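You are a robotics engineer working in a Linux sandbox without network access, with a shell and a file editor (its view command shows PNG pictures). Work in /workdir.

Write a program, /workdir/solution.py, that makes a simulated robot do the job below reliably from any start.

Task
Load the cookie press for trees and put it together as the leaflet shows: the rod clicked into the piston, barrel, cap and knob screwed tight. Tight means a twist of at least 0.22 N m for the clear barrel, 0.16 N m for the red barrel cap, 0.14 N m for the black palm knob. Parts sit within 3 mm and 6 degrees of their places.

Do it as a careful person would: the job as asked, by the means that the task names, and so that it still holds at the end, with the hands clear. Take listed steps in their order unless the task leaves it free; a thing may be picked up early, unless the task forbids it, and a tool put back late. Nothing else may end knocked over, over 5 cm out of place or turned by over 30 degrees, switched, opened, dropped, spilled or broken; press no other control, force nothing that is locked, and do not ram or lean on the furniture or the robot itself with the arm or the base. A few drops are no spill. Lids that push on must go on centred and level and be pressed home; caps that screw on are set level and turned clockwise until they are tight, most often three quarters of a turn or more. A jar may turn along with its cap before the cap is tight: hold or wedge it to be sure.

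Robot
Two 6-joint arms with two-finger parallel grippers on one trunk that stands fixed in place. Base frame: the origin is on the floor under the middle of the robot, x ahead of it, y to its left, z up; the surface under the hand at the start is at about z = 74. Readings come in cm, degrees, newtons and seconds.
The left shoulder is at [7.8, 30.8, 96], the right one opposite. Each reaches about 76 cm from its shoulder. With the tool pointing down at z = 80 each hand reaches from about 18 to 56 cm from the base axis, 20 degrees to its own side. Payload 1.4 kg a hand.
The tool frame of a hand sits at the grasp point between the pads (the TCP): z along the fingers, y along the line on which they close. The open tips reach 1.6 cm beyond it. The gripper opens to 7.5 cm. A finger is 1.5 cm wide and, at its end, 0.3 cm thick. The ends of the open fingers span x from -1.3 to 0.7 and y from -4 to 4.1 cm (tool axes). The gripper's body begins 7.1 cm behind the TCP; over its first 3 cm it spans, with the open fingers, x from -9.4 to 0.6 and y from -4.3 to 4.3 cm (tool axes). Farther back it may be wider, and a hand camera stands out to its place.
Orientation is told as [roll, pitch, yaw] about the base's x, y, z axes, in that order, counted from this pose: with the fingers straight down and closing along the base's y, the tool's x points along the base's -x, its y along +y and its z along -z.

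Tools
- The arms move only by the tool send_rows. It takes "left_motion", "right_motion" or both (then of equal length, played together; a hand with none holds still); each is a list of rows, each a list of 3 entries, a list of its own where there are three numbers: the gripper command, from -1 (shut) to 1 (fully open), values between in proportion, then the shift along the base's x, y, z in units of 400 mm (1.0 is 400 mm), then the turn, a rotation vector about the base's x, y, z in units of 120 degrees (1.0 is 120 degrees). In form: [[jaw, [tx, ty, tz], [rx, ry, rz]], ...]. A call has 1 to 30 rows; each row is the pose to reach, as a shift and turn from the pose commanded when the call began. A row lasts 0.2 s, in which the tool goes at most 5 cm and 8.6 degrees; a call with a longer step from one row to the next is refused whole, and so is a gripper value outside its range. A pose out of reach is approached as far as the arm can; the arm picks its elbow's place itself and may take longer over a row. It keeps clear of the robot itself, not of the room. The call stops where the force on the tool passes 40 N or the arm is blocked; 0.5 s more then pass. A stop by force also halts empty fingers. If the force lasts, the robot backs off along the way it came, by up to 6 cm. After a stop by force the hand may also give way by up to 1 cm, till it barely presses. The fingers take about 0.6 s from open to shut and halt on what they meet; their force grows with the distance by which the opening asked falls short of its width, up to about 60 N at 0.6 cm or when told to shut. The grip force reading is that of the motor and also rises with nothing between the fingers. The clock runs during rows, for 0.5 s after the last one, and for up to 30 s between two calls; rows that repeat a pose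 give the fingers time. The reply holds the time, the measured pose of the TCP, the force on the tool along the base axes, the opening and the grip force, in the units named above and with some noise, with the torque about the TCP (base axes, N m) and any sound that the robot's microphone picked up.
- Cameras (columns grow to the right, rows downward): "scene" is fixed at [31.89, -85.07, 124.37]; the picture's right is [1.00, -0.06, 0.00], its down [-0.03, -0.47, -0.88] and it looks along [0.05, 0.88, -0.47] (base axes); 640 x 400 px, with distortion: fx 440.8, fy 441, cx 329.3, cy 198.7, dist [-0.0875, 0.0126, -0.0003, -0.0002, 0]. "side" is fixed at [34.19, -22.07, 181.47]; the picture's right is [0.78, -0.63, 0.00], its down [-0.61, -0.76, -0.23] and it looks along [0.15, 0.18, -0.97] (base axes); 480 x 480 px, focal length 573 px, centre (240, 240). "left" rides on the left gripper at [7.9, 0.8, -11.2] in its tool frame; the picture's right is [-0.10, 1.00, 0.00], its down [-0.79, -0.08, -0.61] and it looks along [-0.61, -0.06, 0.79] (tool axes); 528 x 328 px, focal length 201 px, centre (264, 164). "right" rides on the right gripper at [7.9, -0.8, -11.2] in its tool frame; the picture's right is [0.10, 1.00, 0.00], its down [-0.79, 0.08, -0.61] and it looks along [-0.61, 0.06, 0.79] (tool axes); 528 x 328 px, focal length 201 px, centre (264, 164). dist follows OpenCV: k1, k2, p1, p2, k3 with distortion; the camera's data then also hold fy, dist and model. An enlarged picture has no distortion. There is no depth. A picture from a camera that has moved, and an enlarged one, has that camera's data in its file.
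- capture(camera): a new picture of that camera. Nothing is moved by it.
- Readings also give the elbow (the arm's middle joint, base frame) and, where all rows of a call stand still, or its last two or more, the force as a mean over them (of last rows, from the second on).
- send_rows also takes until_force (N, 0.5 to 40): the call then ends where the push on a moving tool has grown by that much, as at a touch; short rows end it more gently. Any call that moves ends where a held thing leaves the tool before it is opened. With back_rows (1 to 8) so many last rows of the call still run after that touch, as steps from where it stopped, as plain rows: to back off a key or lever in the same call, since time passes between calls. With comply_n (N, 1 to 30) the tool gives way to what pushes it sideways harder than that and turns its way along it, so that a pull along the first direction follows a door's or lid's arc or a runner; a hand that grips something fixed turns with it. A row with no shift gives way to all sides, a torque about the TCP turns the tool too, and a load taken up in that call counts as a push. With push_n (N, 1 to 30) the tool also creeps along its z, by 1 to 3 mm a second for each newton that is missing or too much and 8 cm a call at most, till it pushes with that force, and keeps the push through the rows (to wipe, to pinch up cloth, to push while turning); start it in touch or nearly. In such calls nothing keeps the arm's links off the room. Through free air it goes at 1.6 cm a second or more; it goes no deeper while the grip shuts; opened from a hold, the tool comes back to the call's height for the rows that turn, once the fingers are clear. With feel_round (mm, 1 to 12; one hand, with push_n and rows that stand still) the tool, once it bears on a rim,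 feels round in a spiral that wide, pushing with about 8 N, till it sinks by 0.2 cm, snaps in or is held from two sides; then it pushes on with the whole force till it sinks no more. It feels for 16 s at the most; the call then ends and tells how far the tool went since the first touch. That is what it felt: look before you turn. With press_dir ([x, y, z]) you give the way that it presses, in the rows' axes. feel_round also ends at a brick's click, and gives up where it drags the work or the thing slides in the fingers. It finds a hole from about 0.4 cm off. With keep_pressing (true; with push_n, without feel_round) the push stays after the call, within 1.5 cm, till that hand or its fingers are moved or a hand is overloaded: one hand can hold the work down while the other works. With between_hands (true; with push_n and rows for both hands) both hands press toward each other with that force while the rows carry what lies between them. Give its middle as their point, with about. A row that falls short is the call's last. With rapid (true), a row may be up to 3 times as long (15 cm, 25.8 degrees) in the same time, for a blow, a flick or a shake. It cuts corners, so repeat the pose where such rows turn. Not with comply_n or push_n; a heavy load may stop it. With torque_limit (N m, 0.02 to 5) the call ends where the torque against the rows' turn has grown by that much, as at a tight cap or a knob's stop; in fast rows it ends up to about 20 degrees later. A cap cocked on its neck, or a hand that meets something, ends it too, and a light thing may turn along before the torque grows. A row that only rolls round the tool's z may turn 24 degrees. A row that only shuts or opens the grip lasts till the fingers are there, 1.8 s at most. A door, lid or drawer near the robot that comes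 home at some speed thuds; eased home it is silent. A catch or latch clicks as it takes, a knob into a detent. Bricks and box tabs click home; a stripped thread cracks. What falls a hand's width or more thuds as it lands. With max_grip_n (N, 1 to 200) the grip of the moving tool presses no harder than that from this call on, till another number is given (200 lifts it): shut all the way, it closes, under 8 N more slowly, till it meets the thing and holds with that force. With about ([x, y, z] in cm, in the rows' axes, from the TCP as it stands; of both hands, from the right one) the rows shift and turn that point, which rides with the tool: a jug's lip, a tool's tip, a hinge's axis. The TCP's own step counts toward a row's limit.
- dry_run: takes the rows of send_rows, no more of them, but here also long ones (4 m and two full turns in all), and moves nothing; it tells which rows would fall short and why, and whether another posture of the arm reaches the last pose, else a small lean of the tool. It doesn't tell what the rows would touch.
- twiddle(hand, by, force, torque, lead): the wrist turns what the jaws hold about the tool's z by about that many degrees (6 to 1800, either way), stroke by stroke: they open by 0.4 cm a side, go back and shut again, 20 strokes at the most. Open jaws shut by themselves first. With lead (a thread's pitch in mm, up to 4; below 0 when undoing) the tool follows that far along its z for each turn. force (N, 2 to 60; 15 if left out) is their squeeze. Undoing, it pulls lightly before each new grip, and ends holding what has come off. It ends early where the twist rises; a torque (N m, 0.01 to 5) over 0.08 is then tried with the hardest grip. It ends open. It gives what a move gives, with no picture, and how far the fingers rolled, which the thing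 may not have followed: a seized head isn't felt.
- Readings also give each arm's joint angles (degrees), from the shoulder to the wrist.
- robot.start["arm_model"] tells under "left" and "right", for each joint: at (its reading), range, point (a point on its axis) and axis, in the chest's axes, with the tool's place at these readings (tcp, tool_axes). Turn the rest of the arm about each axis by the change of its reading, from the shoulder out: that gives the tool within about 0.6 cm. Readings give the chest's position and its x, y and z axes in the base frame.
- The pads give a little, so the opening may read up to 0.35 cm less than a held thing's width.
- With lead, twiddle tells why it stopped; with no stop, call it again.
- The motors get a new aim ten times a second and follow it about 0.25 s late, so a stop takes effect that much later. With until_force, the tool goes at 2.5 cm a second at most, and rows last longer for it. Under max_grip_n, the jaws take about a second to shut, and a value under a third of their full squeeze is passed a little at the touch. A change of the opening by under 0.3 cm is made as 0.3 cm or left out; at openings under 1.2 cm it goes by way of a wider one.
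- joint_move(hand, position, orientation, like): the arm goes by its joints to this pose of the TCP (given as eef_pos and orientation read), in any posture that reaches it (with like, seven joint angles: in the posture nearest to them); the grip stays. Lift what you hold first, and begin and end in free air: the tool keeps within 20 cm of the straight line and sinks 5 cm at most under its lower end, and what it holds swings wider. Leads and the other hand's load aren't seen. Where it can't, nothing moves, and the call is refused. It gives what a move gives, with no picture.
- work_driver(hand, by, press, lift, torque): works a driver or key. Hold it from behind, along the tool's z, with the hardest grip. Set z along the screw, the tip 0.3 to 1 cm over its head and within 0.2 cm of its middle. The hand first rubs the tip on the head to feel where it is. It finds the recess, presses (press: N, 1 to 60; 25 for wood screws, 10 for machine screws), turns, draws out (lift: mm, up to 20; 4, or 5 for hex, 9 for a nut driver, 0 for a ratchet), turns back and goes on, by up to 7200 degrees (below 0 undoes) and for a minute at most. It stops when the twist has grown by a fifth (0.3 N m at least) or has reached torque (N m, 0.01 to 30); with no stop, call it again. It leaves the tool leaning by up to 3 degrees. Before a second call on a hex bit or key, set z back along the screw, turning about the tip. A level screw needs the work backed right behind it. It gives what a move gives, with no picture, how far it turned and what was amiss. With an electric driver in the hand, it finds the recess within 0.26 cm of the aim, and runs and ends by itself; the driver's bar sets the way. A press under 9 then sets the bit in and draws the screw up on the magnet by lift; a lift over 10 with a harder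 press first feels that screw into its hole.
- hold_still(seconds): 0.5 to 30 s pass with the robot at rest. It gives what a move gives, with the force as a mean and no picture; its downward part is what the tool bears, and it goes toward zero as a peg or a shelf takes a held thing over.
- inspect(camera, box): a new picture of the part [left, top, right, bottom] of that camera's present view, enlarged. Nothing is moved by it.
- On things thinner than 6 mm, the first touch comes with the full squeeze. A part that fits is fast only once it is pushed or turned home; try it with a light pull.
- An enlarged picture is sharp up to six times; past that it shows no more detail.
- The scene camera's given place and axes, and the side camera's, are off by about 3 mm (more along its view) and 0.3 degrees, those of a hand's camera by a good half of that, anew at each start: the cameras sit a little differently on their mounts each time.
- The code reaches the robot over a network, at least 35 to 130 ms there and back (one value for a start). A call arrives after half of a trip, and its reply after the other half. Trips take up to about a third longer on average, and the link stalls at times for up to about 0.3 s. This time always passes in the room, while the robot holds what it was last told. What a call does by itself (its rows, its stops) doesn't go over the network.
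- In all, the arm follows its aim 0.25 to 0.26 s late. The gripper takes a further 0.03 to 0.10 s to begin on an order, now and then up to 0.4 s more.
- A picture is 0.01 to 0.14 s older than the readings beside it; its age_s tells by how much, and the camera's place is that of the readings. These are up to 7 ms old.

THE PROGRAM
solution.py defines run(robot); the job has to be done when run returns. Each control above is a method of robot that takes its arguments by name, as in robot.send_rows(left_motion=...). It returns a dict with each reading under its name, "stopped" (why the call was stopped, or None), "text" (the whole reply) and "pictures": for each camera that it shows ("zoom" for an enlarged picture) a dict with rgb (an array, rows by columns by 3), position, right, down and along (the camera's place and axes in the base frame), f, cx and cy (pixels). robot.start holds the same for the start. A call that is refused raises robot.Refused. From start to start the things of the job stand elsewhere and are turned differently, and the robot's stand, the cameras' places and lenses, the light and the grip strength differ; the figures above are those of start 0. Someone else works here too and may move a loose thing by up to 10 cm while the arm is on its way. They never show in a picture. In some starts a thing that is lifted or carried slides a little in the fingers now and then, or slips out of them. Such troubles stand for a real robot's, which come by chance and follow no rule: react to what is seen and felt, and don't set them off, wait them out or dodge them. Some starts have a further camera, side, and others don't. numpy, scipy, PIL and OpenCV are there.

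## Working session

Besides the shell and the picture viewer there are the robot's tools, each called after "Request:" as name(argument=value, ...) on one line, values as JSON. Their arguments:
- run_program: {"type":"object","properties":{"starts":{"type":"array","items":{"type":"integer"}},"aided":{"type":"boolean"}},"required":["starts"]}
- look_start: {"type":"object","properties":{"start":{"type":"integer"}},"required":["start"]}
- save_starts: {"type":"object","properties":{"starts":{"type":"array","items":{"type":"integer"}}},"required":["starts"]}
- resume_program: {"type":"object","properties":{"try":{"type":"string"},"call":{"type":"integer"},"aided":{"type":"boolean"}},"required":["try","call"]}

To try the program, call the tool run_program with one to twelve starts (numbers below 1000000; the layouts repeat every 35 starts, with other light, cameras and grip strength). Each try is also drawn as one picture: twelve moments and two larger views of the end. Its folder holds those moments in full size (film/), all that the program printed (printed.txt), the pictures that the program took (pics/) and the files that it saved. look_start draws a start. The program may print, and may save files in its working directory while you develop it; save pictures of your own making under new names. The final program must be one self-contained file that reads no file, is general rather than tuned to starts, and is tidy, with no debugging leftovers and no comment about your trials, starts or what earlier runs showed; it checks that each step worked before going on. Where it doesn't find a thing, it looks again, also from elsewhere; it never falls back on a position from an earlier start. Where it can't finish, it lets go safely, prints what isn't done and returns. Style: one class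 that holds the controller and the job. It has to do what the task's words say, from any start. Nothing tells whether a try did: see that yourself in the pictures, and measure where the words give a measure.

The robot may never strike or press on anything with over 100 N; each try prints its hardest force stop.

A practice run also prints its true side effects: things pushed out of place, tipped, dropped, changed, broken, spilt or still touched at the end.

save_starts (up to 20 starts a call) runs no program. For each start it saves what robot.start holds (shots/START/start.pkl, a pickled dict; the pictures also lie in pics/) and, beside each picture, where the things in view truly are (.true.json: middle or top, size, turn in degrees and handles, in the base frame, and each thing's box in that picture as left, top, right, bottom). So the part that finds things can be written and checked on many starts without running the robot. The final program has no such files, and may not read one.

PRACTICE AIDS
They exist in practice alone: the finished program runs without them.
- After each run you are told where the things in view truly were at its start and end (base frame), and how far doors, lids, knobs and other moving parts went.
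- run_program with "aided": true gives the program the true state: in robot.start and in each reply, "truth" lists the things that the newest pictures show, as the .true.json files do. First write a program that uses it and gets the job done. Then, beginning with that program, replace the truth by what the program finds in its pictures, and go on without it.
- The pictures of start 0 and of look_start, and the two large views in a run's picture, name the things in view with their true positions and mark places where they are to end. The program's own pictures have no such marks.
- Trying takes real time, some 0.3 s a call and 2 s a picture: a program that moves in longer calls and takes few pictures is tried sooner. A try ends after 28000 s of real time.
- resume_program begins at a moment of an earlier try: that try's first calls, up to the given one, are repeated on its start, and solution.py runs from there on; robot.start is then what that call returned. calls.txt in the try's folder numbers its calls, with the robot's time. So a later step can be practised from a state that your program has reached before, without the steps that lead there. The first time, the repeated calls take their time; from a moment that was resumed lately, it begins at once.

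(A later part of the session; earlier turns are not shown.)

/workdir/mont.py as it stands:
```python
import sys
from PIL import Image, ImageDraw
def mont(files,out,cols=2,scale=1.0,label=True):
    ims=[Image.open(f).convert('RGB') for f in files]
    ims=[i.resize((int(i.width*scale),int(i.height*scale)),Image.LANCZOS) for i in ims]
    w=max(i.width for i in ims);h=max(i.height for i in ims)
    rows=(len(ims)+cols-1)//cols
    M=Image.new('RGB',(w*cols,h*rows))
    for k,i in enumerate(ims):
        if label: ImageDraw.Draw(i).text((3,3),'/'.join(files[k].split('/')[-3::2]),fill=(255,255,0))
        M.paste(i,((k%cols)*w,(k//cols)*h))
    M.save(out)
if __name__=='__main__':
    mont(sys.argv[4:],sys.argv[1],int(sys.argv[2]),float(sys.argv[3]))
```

```bash
cd /workdir; cut -c1-175 runs/046_start34/log.txt | head -150
```

```text
FORGET rod lose
#1 t458 send l n2 j0.96 d[0. 0. 0.]  p [25.86, 37.56, 106.4] F [-0.2, -1.4, -1.6] T [0.01, -0.02, -0.01] w 7.34 g 0.0  
#2 t459 send r n2 j-0.33 d[0. 0. 0.]  p [49.65, -21.52, 101.02] F [-0.5, -0.1, -0.8] T [0.03, 0.0, 0.02] w 2.51 g 0.0  
CHECKPOINT 6 call 2
STEP 6 click the rod into the piston t459 wall 10
  @3 scene holder sup 0.93 sur 1 m1.0 sh1.0 d[ 0.02 -0.   -0.  ] r[0.01 0.01 0.  ] holder c[ 50.25 -21.53  75.48] tilt 0.1 0.03s
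  @3 scene collar sup 0.85 sur 1 m1.0 sh1.0 d[ 0.01  0.01 -0.  ] r[-0.   -0.01  0.  ] collar c[ 31.74 -27.6   75.22] tilt 0.0 true [31.5, -28.1, 75.2] tilt 0 yaw 10.0 0.03s
  @3 scene cap sup 0.81 sur 1 m1.0 sh1.0 d[ 0.    0.01 -0.01] r[ 0.   -0.01  0.01] cap c[ 32.69 -52.04  75.06] tilt 0.0 true [32.4, -52.4, 75.0] tilt 0 yaw 88.0 0.08s
  @3 scene leaflet sup 0.89 sur 1 m0.9 sh0.8 d[-0.03 -0.05  0.  ] r[-0.02 -0.02  0.01] leaflet c[75.82 -4.64 87.32] tilt 60.0 true [77.7, -5.1, 87.3] tilt 0 yaw -93.0 0.03s
  @3 scene coaster sup 0.82 sur 0 m1.0 sh0.7 d[-0.01  0.01  0.  ] r[ 0.   -0.02  0.03] coaster c[49.08 25.43 74.45] tilt 0.3 true [49.0, 25.0, 74.3] tilt 0 yaw -90.0 0.02s
  @3 scene ring sup 0.65 sur 2 m1.0 sh0.6 d[ 0.03 -0.03  0.  ] r[ 0.02 -0.03  0.02] ring c[28.48 -1.75 75.35] tilt 0.4 true [28.3, -2.2, 75.3] tilt 0 yaw 49.0 0.03s
  @3 scene knob sup 0.41 sur 5 m0.6 sh1.0 REJECT d[-0.05  0.1   0.  ] r[-0.01  0.01 -0.01] knob c[45.23 -5.16 75.35] tilt 0.1 true [44.9, -4.5, 75.4] tilt 0 yaw -163.0 0.03s
  @3 scene barrel sup 0.52 sur 1 m0.9 sh0.3 d[-0.03 -0.   -0.01] r[0.   0.01 0.01] barrel c[28.51 -1.71 80.48] tilt 0.1 true [28.3, -2.2, 80.5] tilt 0 yaw -123.0 0.03s
  @4 scene knob sup 0.27 sur 7 m0.6 sh1.0 REJECT d[0.02 0.18 0.01] r[-0.03  0.   -0.  ] knob c[45.23 -5.16 75.35] tilt 0.1 true [44.9, -4.5, 75.4] tilt 0 yaw -163.0 0.08s
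  @5 scene knob sup 0.70 sur 5 m0.7 sh1.0 d[-0.06  1.04  0.01] r[-0.72  0.5   0.23] knob c[45.17 -4.11 75.37] tilt 0.9 true [44.9, -4.5, 75.4] tilt 0 yaw -163.0 0.08s
   RATE @5 scene rod 0.63 [48.  -6.  74.6] [-0.98  0.21  0.  ] slack 0 sh 0.89 m 1.00
   RATE @5 scene rod 0.47 [47.  -6.  74.6] [-0.31  0.95  0.  ] slack 0 sh 0.70 m 1.00
   RATE @5 scene rod 0.54 [ 24.  -32.   74.6] [0.5  0.87 0.  ] slack 0 sh 1.00 m 1.00
   RATE @5 scene rod 0.59 [49.  -7.  74.6] [0.87 0.5  0.  ] slack 0 sh 1.00 m 1.00
   RATE @5 scene rod 0.33 [ 49.  -24.   74.6] [-0.95  0.31  0.  ] slack 0 sh 1.00 m 1.00
   RATE @5 scene rod 0.54 [ 26.  -25.   74.6] [0. 1. 0.] slack 0 sh 0.81 m 1.00
   RATE @5 scene rod 0.42 [ 71.  -24.   74.6] [-0.87  0.5   0.  ] slack 0 sh 0.79 m 1.00
   RATE @6 scene rod 0.74 [48.  -6.  74.6] [-0.98  0.21  0.  ] slack 0 sh 1.00 m 1.00
   RATE @6 scene rod 0.58 [48.  -6.  74.6] [-0.98  0.21  0.  ] slack 1 sh 1.00 m 1.00
   RATE @6 scene rod 0.74 [48.  -6.  74.6] [-0.98  0.21  0.  ] slack 0 sh 1.00 m 1.00
   RATE @6 scene rod 0.58 [48.  -6.  74.6] [-0.98  0.21  0.  ] slack 1 sh 1.00 m 1.00
   RATE @6 scene rod 0.66 [48.  -6.  74.6] [-0.98  0.21  0.  ] slack 2 sh 1.00 m 1.00
   RATE @6 scene rod 0.66 [48.  -6.  74.6] [ 0.98 -0.21 -0.  ] slack 0 sh 1.00 m 1.00
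   RATE @6 scene rod 0.65 [48.  -6.  74.6] [ 0.98 -0.21 -0.  ] slack 1 sh 1.00 m 1.00
   RATE @6 scene rod 0.67 [48.  -6.  74.6] [ 0.98 -0.21 -0.  ] slack 2 sh 1.00 m 1.00
  @6 scene rod sup 0.78 sur 7 m1.0 sh1.0 d[-0.04  0.77 -0.01] r[-0.    0.16 14.33] rod c[47.83 -6.61 74.61] tilt 89.9 true [48.7, -7.0, 74.6] tilt 90 yaw 92.0 0.09s
FETCH rod
TAKE rod right merit -1.2 tool z [-0.01  0.26 -0.97]
#7 t475 send r n2 j-0.17 d[0. 0. 0.]  p [49.66, -21.52, 101.04] F [0.1, -0.3, 1.2] T [0.03, -0.01, -0.01] w 3.1 g 0.0  
#8 t477 send r n7 j-0.17 d[  1.55  13.23 -19.94]  p [51.5, -8.39, 81.29] F [-8.0, -2.3, 0.5] T [-0.04, -0.03, 0.03] w 3.1 g 0.1  
  @9 right knob sup 0.91 sur 1 m0.6 sh1.0 d[-0.14  0.04  0.05] r[ 0.24  0.17 -0.03] knob c[45.14 -4.14 75.39] tilt 0.8 true [44.9, -4.5, 75.4] tilt 0 yaw -163.0 0.06s
  @9 right holder sup 0.95 sur 0 m0.9 sh0.8 d[-0.01 -0.01 -0.02] r[-0.08 -0.02  0.18] holder c[ 50.25 -21.54  75.48] tilt 0.1 0.06s
  @9 right coaster sup 0.77 sur 1 m1.0 sh1.0 d[ 0.03  0.01 -0.1 ] r[-0.09 -0.02  0.15] coaster c[49.1  25.43 74.44] tilt 0.3 true [49.0, 25.0, 74.3] tilt 0 yaw -90.0 0.06s
  @9 right rod sup 0.73 sur 5 m1.0 sh0.9 d[ 0.06  0.04 -0.02] r[ 0.   -0.06 -0.38] rod c[47.89 -6.55 74.59] tilt 90.0 true [48.7, -7.0, 74.6] tilt 90 yaw 92.0 0.03s
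  @10 right rod sup 0.85 sur 1 m1.0 sh0.9 d[ 0.02 -0.01  0.  ] r[-0.    0.03  0.21] rod c[47.91 -6.57 74.59] tilt 89.9 true [48.7, -7.0, 74.6] tilt 90 yaw 92.0 0.07s
  @11 scene rod sup 0.76 sur 0 m1.0 sh1.0 d[-0.01 -0.   -0.01] r[ 0.   -0.03 -0.04] rod c[47.9  -6.57 74.58] tilt 89.9 true [48.7, -7.0, 74.6] tilt 90 yaw 92.0 0.03s
#12 t480 send r n4 j-0.17 d[-0.38  1.23 -3.89]  p [51.14, -7.19, 77.54] F [-0.5, 0.1, 1.0] T [-0.01, -0.02, 0.04] w 3.1 g 0.1  
  @13 right rod sup 0.85 sur 0 m1.0 sh0.9 d[-0.01  0.04 -0.01] r[0.04 0.01 0.12] rod c[47.9  -6.57 74.58] tilt 89.9 true [48.7, -7.0, 74.6] tilt 90 yaw 92.0 0.08s
#14 t481 send r n4 j-0.17 d[ 0.01  0.36 -1.27]  p [51.06, -6.83, 76.28] F [-1.3, -0.6, 0.3] T [0.03, 0.02, 0.03] w 3.1 g 0.1  
#15 t482 send r n3 j-0.17 d[-0.42 -0.53 -1.16]  p [51.12, -6.91, 76.12] F [2.8, 1.5, 3.9] T [-0.06, -0.03, -0.03] w 3.08 g 0.0  
#16 t484 send r n2 j-1.00 d[0. 0. 0.] {'max_grip_n': 60} p [51.0, -7.11, 75.9] F [0.0, -0.4, 2.8] T [-0.04, 0.02, 0.01] w 1.08 g 52.3  
#17 t484 send r n2 j-1.00 d[0.3  0.22 0.94]  p [50.99, -7.1, 75.93] F [-6.9, -2.4, 0.1] T [0.01, -0.08, 0.03] w 1.08 g 52.0  
#18 t486 send r n4 j-1.00 d[ 0.01 -0.04  5.  ]  p [50.64, -7.24, 79.99] F [-1.7, -0.6, -2.3] T [0.02, -0.05, 0.02] w 1.08 g 51.7  
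  @19 right rod sup 0.82 sur 5 m1.0 sh0.6 d[-0.05 -0.22 -0.3 ] r[-0.17  0.3  -0.38] rod c[47.49 -6.82 78.47] tilt 89.1 true [48.3, -7.3, 78.6] tilt 91 yaw 93.0 0.08s
SETDOWN rod right [37.89 -2.11 74.6 ] [-0.71 -0.71  0.  ]
#20 t494 send r n11 j-1.00 d[-14.55   3.59  -0.27]  p [36.38, -3.4, 80.63] F [-0.9, -2.3, 0.2] T [0.01, -0.04, -0.03] w 1.08 g 51.4  
  @21 right rod sup 0.78 sur 9 m1.0 sh0.6 d[-0.02  0.03  0.01] r[ 0.42 -0.35 -0.12] rod c[34.18 -5.71 78.91] tilt 91.3 true [34.7, -5.5, 79.2] tilt 89 yaw 133.0 0.07s
#22 t496 send r n4 j-1.00 d[-0.19 -0.23 -3.59]  p [36.17, -3.57, 76.91] F [1.2, 0.9, -0.2] T [-0.01, -0.02, 0.02] w 1.08 g 51.9  
  @23 right rod sup 0.81 sur 1 m1.0 sh0.6 d[ 0.   -0.   -0.01] r[-0.26  0.28  0.23] rod c[33.97 -5.98 75.27] tilt 89.6 true [34.5, -5.7, 75.5] tilt 90 yaw 136.0 0.07s
#24 t498 send r n4 j-1.00 d[ 0.02 -0.02 -0.9 ]  p [36.23, -3.63, 76.07] F [0.7, 0.4, -0.4] T [0.03, -0.02, 0.0] w 1.08 g 52.0  
#25 t498 send r n2 j-1.00 d[-0.1   0.01 -0.07]  p [36.19, -3.6, 76.07] F [1.6, 1.0, 0.4] T [-0.09, 0.09, 0.0] w 1.08 g 51.8  
#26 t499 send r n2 j-1.00 d[-0.06 -0.02 -0.07]  p [36.16, -3.59, 75.99] F [1.8, 1.8, 0.7] T [-0.07, 0.02, -0.01] w 1.08 g 52.1  
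#27 t500 send r n2 j-1.00 d[-0.03 -0.03  0.01]  p [36.1, -3.6, 76.02] F [0.6, -0.5, 0.4] T [0.01, 0.0, 0.01] w 1.08 g 52.2  
#28 t501 send r n2 j-1.00 d[ 0.03 -0.02 -0.01]  p [36.13, -3.61, 75.99] F [-0.4, 0.0, 1.0] T [0.04, -0.07, 0.03] w 1.08 g 52.3  
#29 t502 send r n2 j-1.00 d[ 0.   -0.01  0.02]  p [36.12, -3.61, 76.01] F [0.3, 0.6, 1.8] T [0.07, -0.05, 0.0] w 1.08 g 52.2  
#30 t504 send r n2 j-0.18 d[0. 0. 0.]  p [35.99, -3.71, 76.06] F [-2.1, -0.5, 0.2] T [0.0, 0.02, 0.0] w 3.08 g 0.1  
#31 t505 send r n4 j-0.18 d[ 0.02 -0.04  3.71]  p [35.87, -3.9, 79.26] F [0.8, 0.8, -0.7] T [-0.01, 0.0, -0.03] w 3.08 g 0.1  
  @32 right rod sup 0.61 sur 5 m1.0 sh1.0 d[-0.01 -0.05 -0.08] r[-0.08  0.08 -0.53] rod c[33.97 -5.97 74.59] tilt 90.0 true [34.2, -5.5, 74.6] tilt 90 yaw -45.0 0.09s
TAKE rod left merit 5.1 tool z [ 0.18  0.18 -0.97]
#33 t508 send r n13 j-0.18 d[ -9.85 -34.66  26.69]  p [26.08, -38.7, 106.3] F [3.3, -0.7, 1.3] T [-0.02, 0.05, -0.05] w 3.08 g 0.0  
#34 t512 send l n2 j-0.17 d[0. 0. 0.]  p [25.85, 37.61, 106.48] F [0.5, 0.5, 0.5] T [-0.01, 0.0, 0.01] w 3.05 g 0.1  
#35 t518 send l n28 j-0.17 d[  5.23 -45.85 -25.39]  p [31.21, -8.42, 81.3] F [-3.3, 5.1, 1.0] T [0.02, 0.03, 0.04] w 3.05 g 0.1  
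  @36 left  rod sup 0.74 sur 9 m1.0 sh1.0 d[ 0.21 -0.02  0.05] r[-0.24 -0.29  1.32] rod c[34.1  -6.01 74.59] tilt 90.0 true [34.2, -5.5, 74.6] tilt 90 yaw -45.0 0.08s
  @36 left  piston sup 0.77 sur 1 m0.7 sh0.8 d[ 0.05  0.07 -0.  ] r[ 0.06  0.13 -0.05] piston c[28.5  -1.67 84.19] tilt 0.4 true [28.3, -2.1, 84.2] tilt 0 yaw 11.0 0.07s
  @36 left  barrel sup 0.74 sur 2 m0.9 sh0.7 d[ 0.04 -0.03  0.04] r[ 0.05 -0.06 -0.01] barrel c[28.52 -1.7  80.49] tilt 0.1 true [28.3, -2.2, 80.5] tilt 0 yaw -123.0 0.03s
  @36 left  ring sup 0.68 sur 2 m1.0 sh0.5 d[0.   0.03 0.01] r[ 0.1   0.01 -0.06] ring c[28.46 -1.73 75.35] tilt 0.4 true [28.3, -2.2, 75.3] tilt 0 yaw 49.0 0.03s
  @36 left  cap sup 0.56 sur 1 m1.0 sh0.5 d[-0.14  0.01 -0.12] r[ 0.08  0.06 -0.03] cap c[ 32.67 -52.05  75.06] tilt 0.1 true [32.4, -52.4, 75.0] tilt 0 yaw 88.0 0.05s
  @36 left  dough sup 0.76 sur 4 m0.0 sh0.4 d[-0.02 -0.   -0.02] r[-0.06 -0.1   0.07] dough c[28.27 -1.63 79.3 ] tilt 0.2 true [28.1, -2.1, 79.3] tilt 0 yaw 160.0 0.03s
  @36 left  holder sup 0.95 sur 5 m1.0 sh0.3 d[-0.1   0.04 -0.07] r[-0.02  0.19  0.04] holder c[ 50.18 -21.52  75.48] tilt 0.1 0.05s
  @37 left  rod sup 0.61 sur 14 m1.0 sh1.0 d[-0.05  0.09 -0.01] r[ 0.04 -0.05  0.46] rod c[34.1  -6.   74.59] tilt 90.0 true [34.2, -5.5, 74.6] tilt 90 yaw -45.0 0.08s
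  @38 scene rod sup 0.38 sur 2 m1.0 sh0.9 REJECT d[0. 0. 0.] r[-0.08  0.08 -0.26] rod c[34.1  -6.   74.59] tilt 90.0 true [34.2, -5.5, 74.6] tilt 90 yaw -45.0 0.09s
#39 t521 send l n4 j-0.17 d[ 0.4   0.16 -4.  ]  p [31.63, -8.2, 77.46] F [-0.3, 0.3, 0.4] T [0.02, -0.01, 0.0] w 3.05 g 0.2  
  @40 left  rod sup 0.54 sur 3 m1.0 sh1.0 d[-0.06 -0.12 -0.06] r[-0.16  0.09 -0.15] rod c[34.08 -6.02 74.58] tilt 90.0 true [34.2, -5.5, 74.6] tilt 90 yaw -45.0 0.07s
#41 t523 send l n4 j-0.17 d[-0.13 -0.16 -1.4 ]  p [31.48, -8.27, 75.97] F [-0.2, 0.3, 1.0] T [0.02, 0.0, 0.0] w 3.05 g 0.0  
#42 t524 send l n2 j-0.17 d[-0.25 -0.19  0.09]  p [31.35, -8.38, 75.99] F [-1.0, 2.4, 0.8] T [-0.01, -0.02, 0.01] w 3.05 g 0.0  
#43 t525 send l n3 j-0.17 d[-0.32  0.23 -0.91]  p [31.36, -8.46, 75.91] F [1.1, -1.9, 3.9] T [0.03, 0.04, -0.02] w 3.05 g 0.1  
#44 t526 send l n2 j-1.00 d[0. 0. 0.] {'max_grip_n': 60} p [31.3, -8.41, 75.94] F [-0.2, -0.6, 2.8] T [-0.07, 0.0, 0.03] w 1.11 g 51.5  
#45 t527 send l n2 j-1.00 d[ 0.48 -0.18  1.14]  p [31.4, -8.28, 76.0] F [-1.1, 2.7, -0.4] T [0.02, -0.03, 0.07] w 1.11 g 52.3  
#46 t529 send l n5 j-1.00 d[0.05 0.07 5.03]  p [31.3, -8.04, 80.53] F [-1.3, 2.1, -1.4] T [-0.06, -0.04, -0.02] w 1.11 g 52.2  
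  @47 left  rod sup 0.66 sur 9 m1.0 sh0.6 d[-0.05  0.1  -0.17] r[ 0.77 -0.56 -0.22] rod c[33.65 -5.92 78.83] tilt 90.5 true [34.3, -5.6, 79.0] tilt 90 yaw -46.0 0.08s
#48 t534 send l n21 j-1.00 d[-3.11  7.55 15.9 ]  p [28.17, -0.62, 96.57] F [-1.1, 0.0, 0.8] T [0.04, 0.08, -0.01] w 1.11 g 52.2  
  @49 left  rod sup 0.76 sur 2 m1.0 sh0.6 d[ 0.02 -0.03  0.03] r[ 0.43  0.05 -0.01] rod c[28.62 -1.74 93.57] tilt 1.5 true [28.4, -1.9, 92.4] tilt 179 yaw -70.0 0.06s
  @50 scene piston sup 0.82 sur 1 m0.9 sh0.6 d[-0.04 -0.    0.  ] r[ 0.11 -0.07  0.01] piston c[28.48 -1.69 84.19] tilt 0.3 true [28.3, -2.1, 84.2] tilt 0 yaw 11.0 0.06s
  @51 scene rod sup 0.79 sur 3 m1.0 sh0.9 d[-0.03  0.21 -0.04] r[ 0.77 -0.31 -0.39] rod c[28.55 -1.64 93.54] tilt 2.1 true [28.4, -1.9, 92.4] tilt 179 yaw -70.0 0.08s
#52 t535 send l n3 j-1.00 d[-0.09  0.03 -2.02]  p [27.95, -0.62, 94.44] F [3.0, -0.2, 0.8] T [0.04, 0.05, -0.04] w 1.11 g 51.9  
  @53 left  rod sup 0.74 sur 0 m1.0 sh0.6 d[ 0.   -0.01  0.  ] r[-0.42  0.02  0.03] rod c[28.42 -1.68 91.58] tilt 0.5 true [28.3, -1.9, 90.3] tilt 178 yaw -70.0 0.06s
  @54 scene piston sup 0.78 sur 0 m0.9 sh0.6 d[-0.01 -0.01  0.  ] r[ 0.08 -0.03  0.  ] piston c[28.48 -1.7  84.2 ] tilt 0.3 true [28.3, -2.1, 84.2] tilt 0 yaw 11.0 0.06s
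  @55 left  rod sup 0.74 sur 0 m1.0 sh0.6 d[ 0.   -0.01 -0.  ] r[-0.11  0.01  0.01] rod c[28.47 -1.6  91.56] tilt 0.6 true [28.3, -1.9, 90.3] tilt 178 yaw -70.0 0.06s
  @56 scene piston sup 0.78 sur 0 m0.9 sh0.6 d[-0.   -0.01  0.  ] r[ 0.05 -0.03  0.  ] piston c[28.48 -1.7  84.2 ] tilt 0.3 true [28.3, -2.1, 84.2] tilt 0 yaw 11.0 0.06s
#57 t537 send l n2 j-1.00 d[-0.01 -0.14 -0.31]  p [28.11, -0.61, 94.28] F [0.2, 0.5, -1.2] T [0.0, 0.04, 0.0] w 1.11 g 51.1  
#58 t538 send l n2 j-1.00 d[-0.16 -0.09 -0.04]  p [28.02, -0.77, 94.27] F [-0.1, -0.5, -0.4] T [0.0, -0.02, -0.03] w 1.11 g 51.9  
#59 t539 send l n2 j-1.00 d[-0.07  0.07 -0.03]  p [27.88, -0.65, 94.01] F [0.8, 0.4, -0.6] T [0.01, 0.01, -0.01] w 1.11 g 52.0  
#60 t540 send l n2 j-1.00 d[ 0.07 -0.05  0.22]  p [27.92, -0.69, 94.18] F [0.1, 0.1, -0.6] T [0.0, 0.0, -0.01] w 1.11 g 52.1  
#61 t542 send l n5 j-1.00 d[-0.   -0.01 -1.58]  p [27.99, -0.93, 93.42] F [-1.9, 1.3, 1.1] T [0.05, 0.01, 0.03] w 1.11 g 51.9  
#62 t543 send l n4 j-1.00 d[-0.07  0.24 -1.13]  p [28.17, -1.03, 93.35] F [-1.8, 0.8, 5.3] T [0.13, 0.11, 0.01] w 1.11 g 52.2  
WIGGLE rod h 1.94
#63 t544 send l n3 j-1.00 d[ 0.34 -0.47  1.67]  p [28.06, -1.09, 93.52] F [0.7, -0.7, -0.4] T [0.07, 0.03, -0.04] w 1.11 g 52.0  
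#64 t546 send l n4 j-1.00 d[-1.06  0.87 -2.54]  p [27.88, -0.96, 93.25] F [-0.2, 2.2, 5.2] T [0.12, -0.02, -0.03] w 1.11 g 52.0  
#65 t548 send l n9 j-1.00 d[0. 0. 0.]  p [27.97, -0.95, 93.24] F [0.3, 0.4, 4.0] T [0.06, -0.03, 0.01] w 1.11 g 51.9  
STALE left [-0.86  0.79 -2.43] [0.3 0.4 4. ]
#66 t552 send l n20 j-1.00 d[0. 0. 0.]  p [27.97, -0.92, 93.23] F [1.3, -1.2, 1.1] T [-0.08, -0.03, -0.04] w 1.11 g 52.1  
STALE left [-0.86  0.76 -2.42] [ 1.3 -1.2  1.1]
#67 t559 send l n29 j-1.00 d[0. 0. 0.]  p [28.02, -1.06, 93.22] F [1.1, -1.8, 2.3] T [-0.13, 0.04, -0.05] w 1.11 g 52.4  
STALE left [-0.91  0.9  -2.41] [ 1.1 -1.8  2.3]
#68 t560 send l n3 j-1.00 d[ 0.91 -0.9   2.41]  p [28.11, -1.01, 93.43] F [-1.0, -0.1, -2.5] T [-0.11, -0.03, 0.0] w 1.11 g 52.3  
WIGGLED False h 2.06
#69 t561 send l n4 j-1.00 d[-0.13  0.34  1.9 ]  p [27.88, -0.63, 95.02] F [-0.4, -0.4, -1.4] T [-0.07, -0.02, 0.02] w 1.11 g 51.5  
  @70 left  rod sup 0.60 sur 21 m1.0 sh0.7 REJECT d[-0.08  0.09 -0.08] r[-0.38  0.33 -0.03] rod c[28.28 -1.69 92.13] tilt 0.4 true [28.1, -1.5, 90.9] tilt 175 yaw -71.0 0.06s
  @71 left  rod sup 0.77 sur 7 m1.0 sh0.6 d[-0.16  0.8  -0.04] r[3.64 0.94 0.54] rod c[28.21 -1.24 92.07] tilt 3.8 true [28.1, -1.5, 90.9] tilt 175 yaw -71.0 0.07s
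  @72 scene piston sup 0.23 sur 1 m0.8 sh0.6 REJECT d[ 0.05 -0.02  0.  ] r[-0.03 -0.06 -0.  ] piston c[28.48 -1.7  84.2 ] tilt 0.3 true [28.1, -1.7, 85.1] tilt 32 yaw 14.0 0.0
  @73 scene piston sup 0.31 sur 7 m0.9 sh0.5 REJECT d[-0.75 -0.93 -0.07] r[ 1.6  -0.57  0.03] piston c[28.48 -1.7  84.2 ] tilt 0.3 true [28.1, -1.7, 85.1] tilt 32 yaw 14.0 0.0
FORGET ring lose
TROUBLE the piston is not where it was | check:1490 < check_fit:1730 < line_up:1740 < insert:1793 < click_rod:1863
#75 t563 send l n2 j-1.00 d[-0.11  0.07  0.04]  p [27.91, -0.61, 95.18] F [0.1, -0.6, 1.5] T [0.08, 0.01, 0.03] w 1.11 g 51.7  
#76 t564 send r n2 j0.49 d[0. 0. 0.]  p [25.92, -38.67, 106.2] F [2.1, -0.8, 1.2] T [0.0, 0.0, -0.01] w 5.59 g 0.0  
  @77 scene holder sup 0.94 sur 1 m1.0 sh1.0 d[ 0.02  0.   -0.  ] r[ 0.01  0.   -0.01] holder c[ 50.2  -21.54  75.48] tilt 0.1 0.03s
  @77 scene collar sup 0.87 sur 0 m1.0 sh1.0 d[ 0.01  0.   -0.  ] r[-0.   -0.01  0.  ] collar c[ 31.72 -27.61  75.22] tilt 0.0 true [31.5, -28.1, 75.2] tilt 0 yaw 10.0 0.03s
  @77 scene coaster sup 0.85 sur 0 m1.0 sh1.0 d[0.03 0.01 0.  ] r[-0.   -0.01 -0.02] coaster c[49.09 25.43 74.45] tilt 0.3 true [49.0, 25.0, 74.3] tilt 0 yaw -90.0 0.03s
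  @77 scene cap sup 0.81 sur 1 m1.0 sh1.0 d[-0.    0.01 -0.01] r[-0.01  0.    0.01] cap c[ 32.66 -52.06  75.06] tilt 0.1 true [32.4, -52.4, 75.0] tilt 0 yaw 88.0 0.08s
  @77 scene leaflet sup 0.88 sur 1 m0.9 sh0.8 d[-0.03 -0.03  0.  ] r[-0.03 -0.02  0.01] leaflet c[75.78 -4.67 87.32] tilt 60.0 true [77.7, -5.1, 87.3] tilt 0 yaw -93.0 0.03s
  @77 scene knob sup 0.72 sur 1 m1.0 sh1.0 d[ 0.01 -0.02 -0.01] r[-0.07  0.03  0.01] knob c[45.12 -4.14 75.38] tilt 0.9 true [44.9, -4.5, 75.4] tilt 0 yaw -163.0 0.03s
  @77 scene heart sup 0.43 sur 8 m0.0 sh0.4 REJECT d[0.23 0.11 0.  ] r[-0.01 -0.01 -0.05] heart c[34.24 12.95 76.34] tilt 0.3 true [34.0, 12.5, 76.3] tilt 0 yaw -90.0 0.02s
  @78 scene heart sup 0.26 sur 5 m0.0 sh0.5 REJECT d[ 0.22 -0.    0.  ] r[ 0.09 -0.04  0.34] heart c[34.24 12.95 76.34] tilt 0.3 true [34.0, 12.5, 76.3] tilt 0 yaw -90.0 0.06s
  @79 scene heart sup 0.49 sur 16 m0.0 sh0.6 REJECT d[ 1.32 -0.18  0.03] r[-2.24  1.8  -0.23] heart c[34.24 12.95 76.34] tilt 0.3 true [34.0, 12.5, 76.3] tilt 0 yaw -90.0 0.06
FORGET heart lose
   RATE @81 scene ring 0.58 [37.  15.  75.3] [0. 0. 1.] slack 0 sh 0.40 m 1.00
   RATE @81 scene ring 0.48 [43.  -6.  75.3] [0. 0. 1.] slack 0 sh 0.65 m 1.00
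   RATE @81 scene ring 0.38 [33.   6.  75.3] [0. 0. 1.] slack 0 sh 0.35 m 1.00
   RATE @81 scene ring 0.52 [47.  20.  75.3] [0. 0. 1.] slack 0 sh 0.67 m 1.00
   RATE @81 scene ring 0.57 [ 69.  -25.   75.3] [0. 0. 1.] slack 0 sh 0.63 m 1.00
   RATE @81 scene ring 0.58 [ 81.  -24.   75.3] [0. 0. 1.] slack 0 sh 0.35 m 1.00
   RATE @81 scene ring 0.64 [ 66.  -13.   75.3] [0. 0. 1.] slack 0 sh 0.64 m 1.00
   RATE @81 scene ring 0.45 [68.  10.  75.3] [0. 0. 1.] slack 0 sh 0.64 m 1.00
  @84 scene barrel sup 0.84 sur 2 m0.9 sh0.4 d[ 0.27  0.75 -0.25] r[-0.1   0.15  7.44] barrel c[28.29 -2.24 80.19] tilt 0.2 true [28.3, -2.2, 80.5] tilt 0 yaw -123.0 0.07s
FETCH rod
#85 t569 send l n2 j-1.00 d[-0.05 -0.8   0.76]  p [27.77, -1.31, 95.9] F [1.3, 0.0, -1.5] T [0.0, -0.06, -0.02] w 1.11 g 52.2  
  @86 left  rod sup 0.71 sur 4 m1.0 sh0.6 d[-0.03  0.09  0.07] r[1.38 0.36 0.29] rod c[28.17 -2.13 93.09] tilt 1.6 true [28.2, -2.4, 91.8] tilt 178 yaw -71.0 0.06s
  @87 scene piston sup 0.43 sur 4 m0.8 sh0.6 REJECT d[-0.4  -0.72  0.24] r[ 0.18 -0.14  0.77] piston c[28.28 -2.22 83.9 ] tilt 0.4 true [28.3, -2.2, 84.2] tilt 0 yaw 12.0 0.05
  @88 scene piston sup 0.81 sur 7 m0.9 sh0.6 d[0.26 0.55 0.27] r[ 0.38 -0.35  0.18] piston c[28.55 -1.66 84.16] tilt 0.3 true [28.3, -2.2, 84.2] tilt 0 yaw 12.0 0.06s
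  @89 scene rod sup 0.76 sur 3 m1.0 sh0.8 d[0.13 0.1  0.04] r[1.03 0.16 0.33] rod c[28.3  -2.12 93.13] tilt 2.5 true [28.2, -2.4, 91.8] tilt 178 yaw -71.0 0.08s
#90 t571 send l n3 j-1.00 d[ 0.22  0.59 -1.67]  p [27.97, -0.78, 94.38] F [-1.0, -0.2, 0.0] T [0.04, 0.03, 0.07] w 1.11 g 52.4  
  @91 left  rod sup 0.73 sur 1 m1.0 sh0.6 d[-0.01 -0.02  0.01] r[-0.1   0.08  0.06] rod c[28.45 -1.7  91.83] tilt 0.1 true [28.2, -2.1, 90.5] tilt 179 yaw -71.0 0.06s
  @92 scene piston sup 0.82 sur 0 m0.9 sh0.6 d[-0.07 -0.14  0.07] r[0.07 0.11 0.12] piston c[28.48 -1.77 84.22] tilt 0.4 true [28.3, -2.2, 84.2] tilt 0 yaw 12.0 0.06s
#93 t572 send l n2 j-1.00 d[ 0.03 -0.09 -0.54]  p [28.09, -0.88, 93.74] F [-1.7, 1.2, 2.0] T [0.08, 0.08, 0.02] w 1.11 g 52.1  
#94 t574 send l n2 j-1.00 d[-0.18  0.01  0.25]  p [27.9, -0.89, 93.81] F [0.6, -1.7, -2.5] T [-0.01, -0.05, -0.04] w 1.11 g 51.8  
```

```bash
cd /workdir; P=runs/046_start34/ov; python mont.py v/m.png 3 .9 $P/006_rod.png $P/010_rod.png $P/013_rod.png $P/032_rod.png $P/037_rod.png $P/040_rod.png $P/047_rod.png $P/049_rod.png $P/051_rod.png
```

```text
(no output)
```

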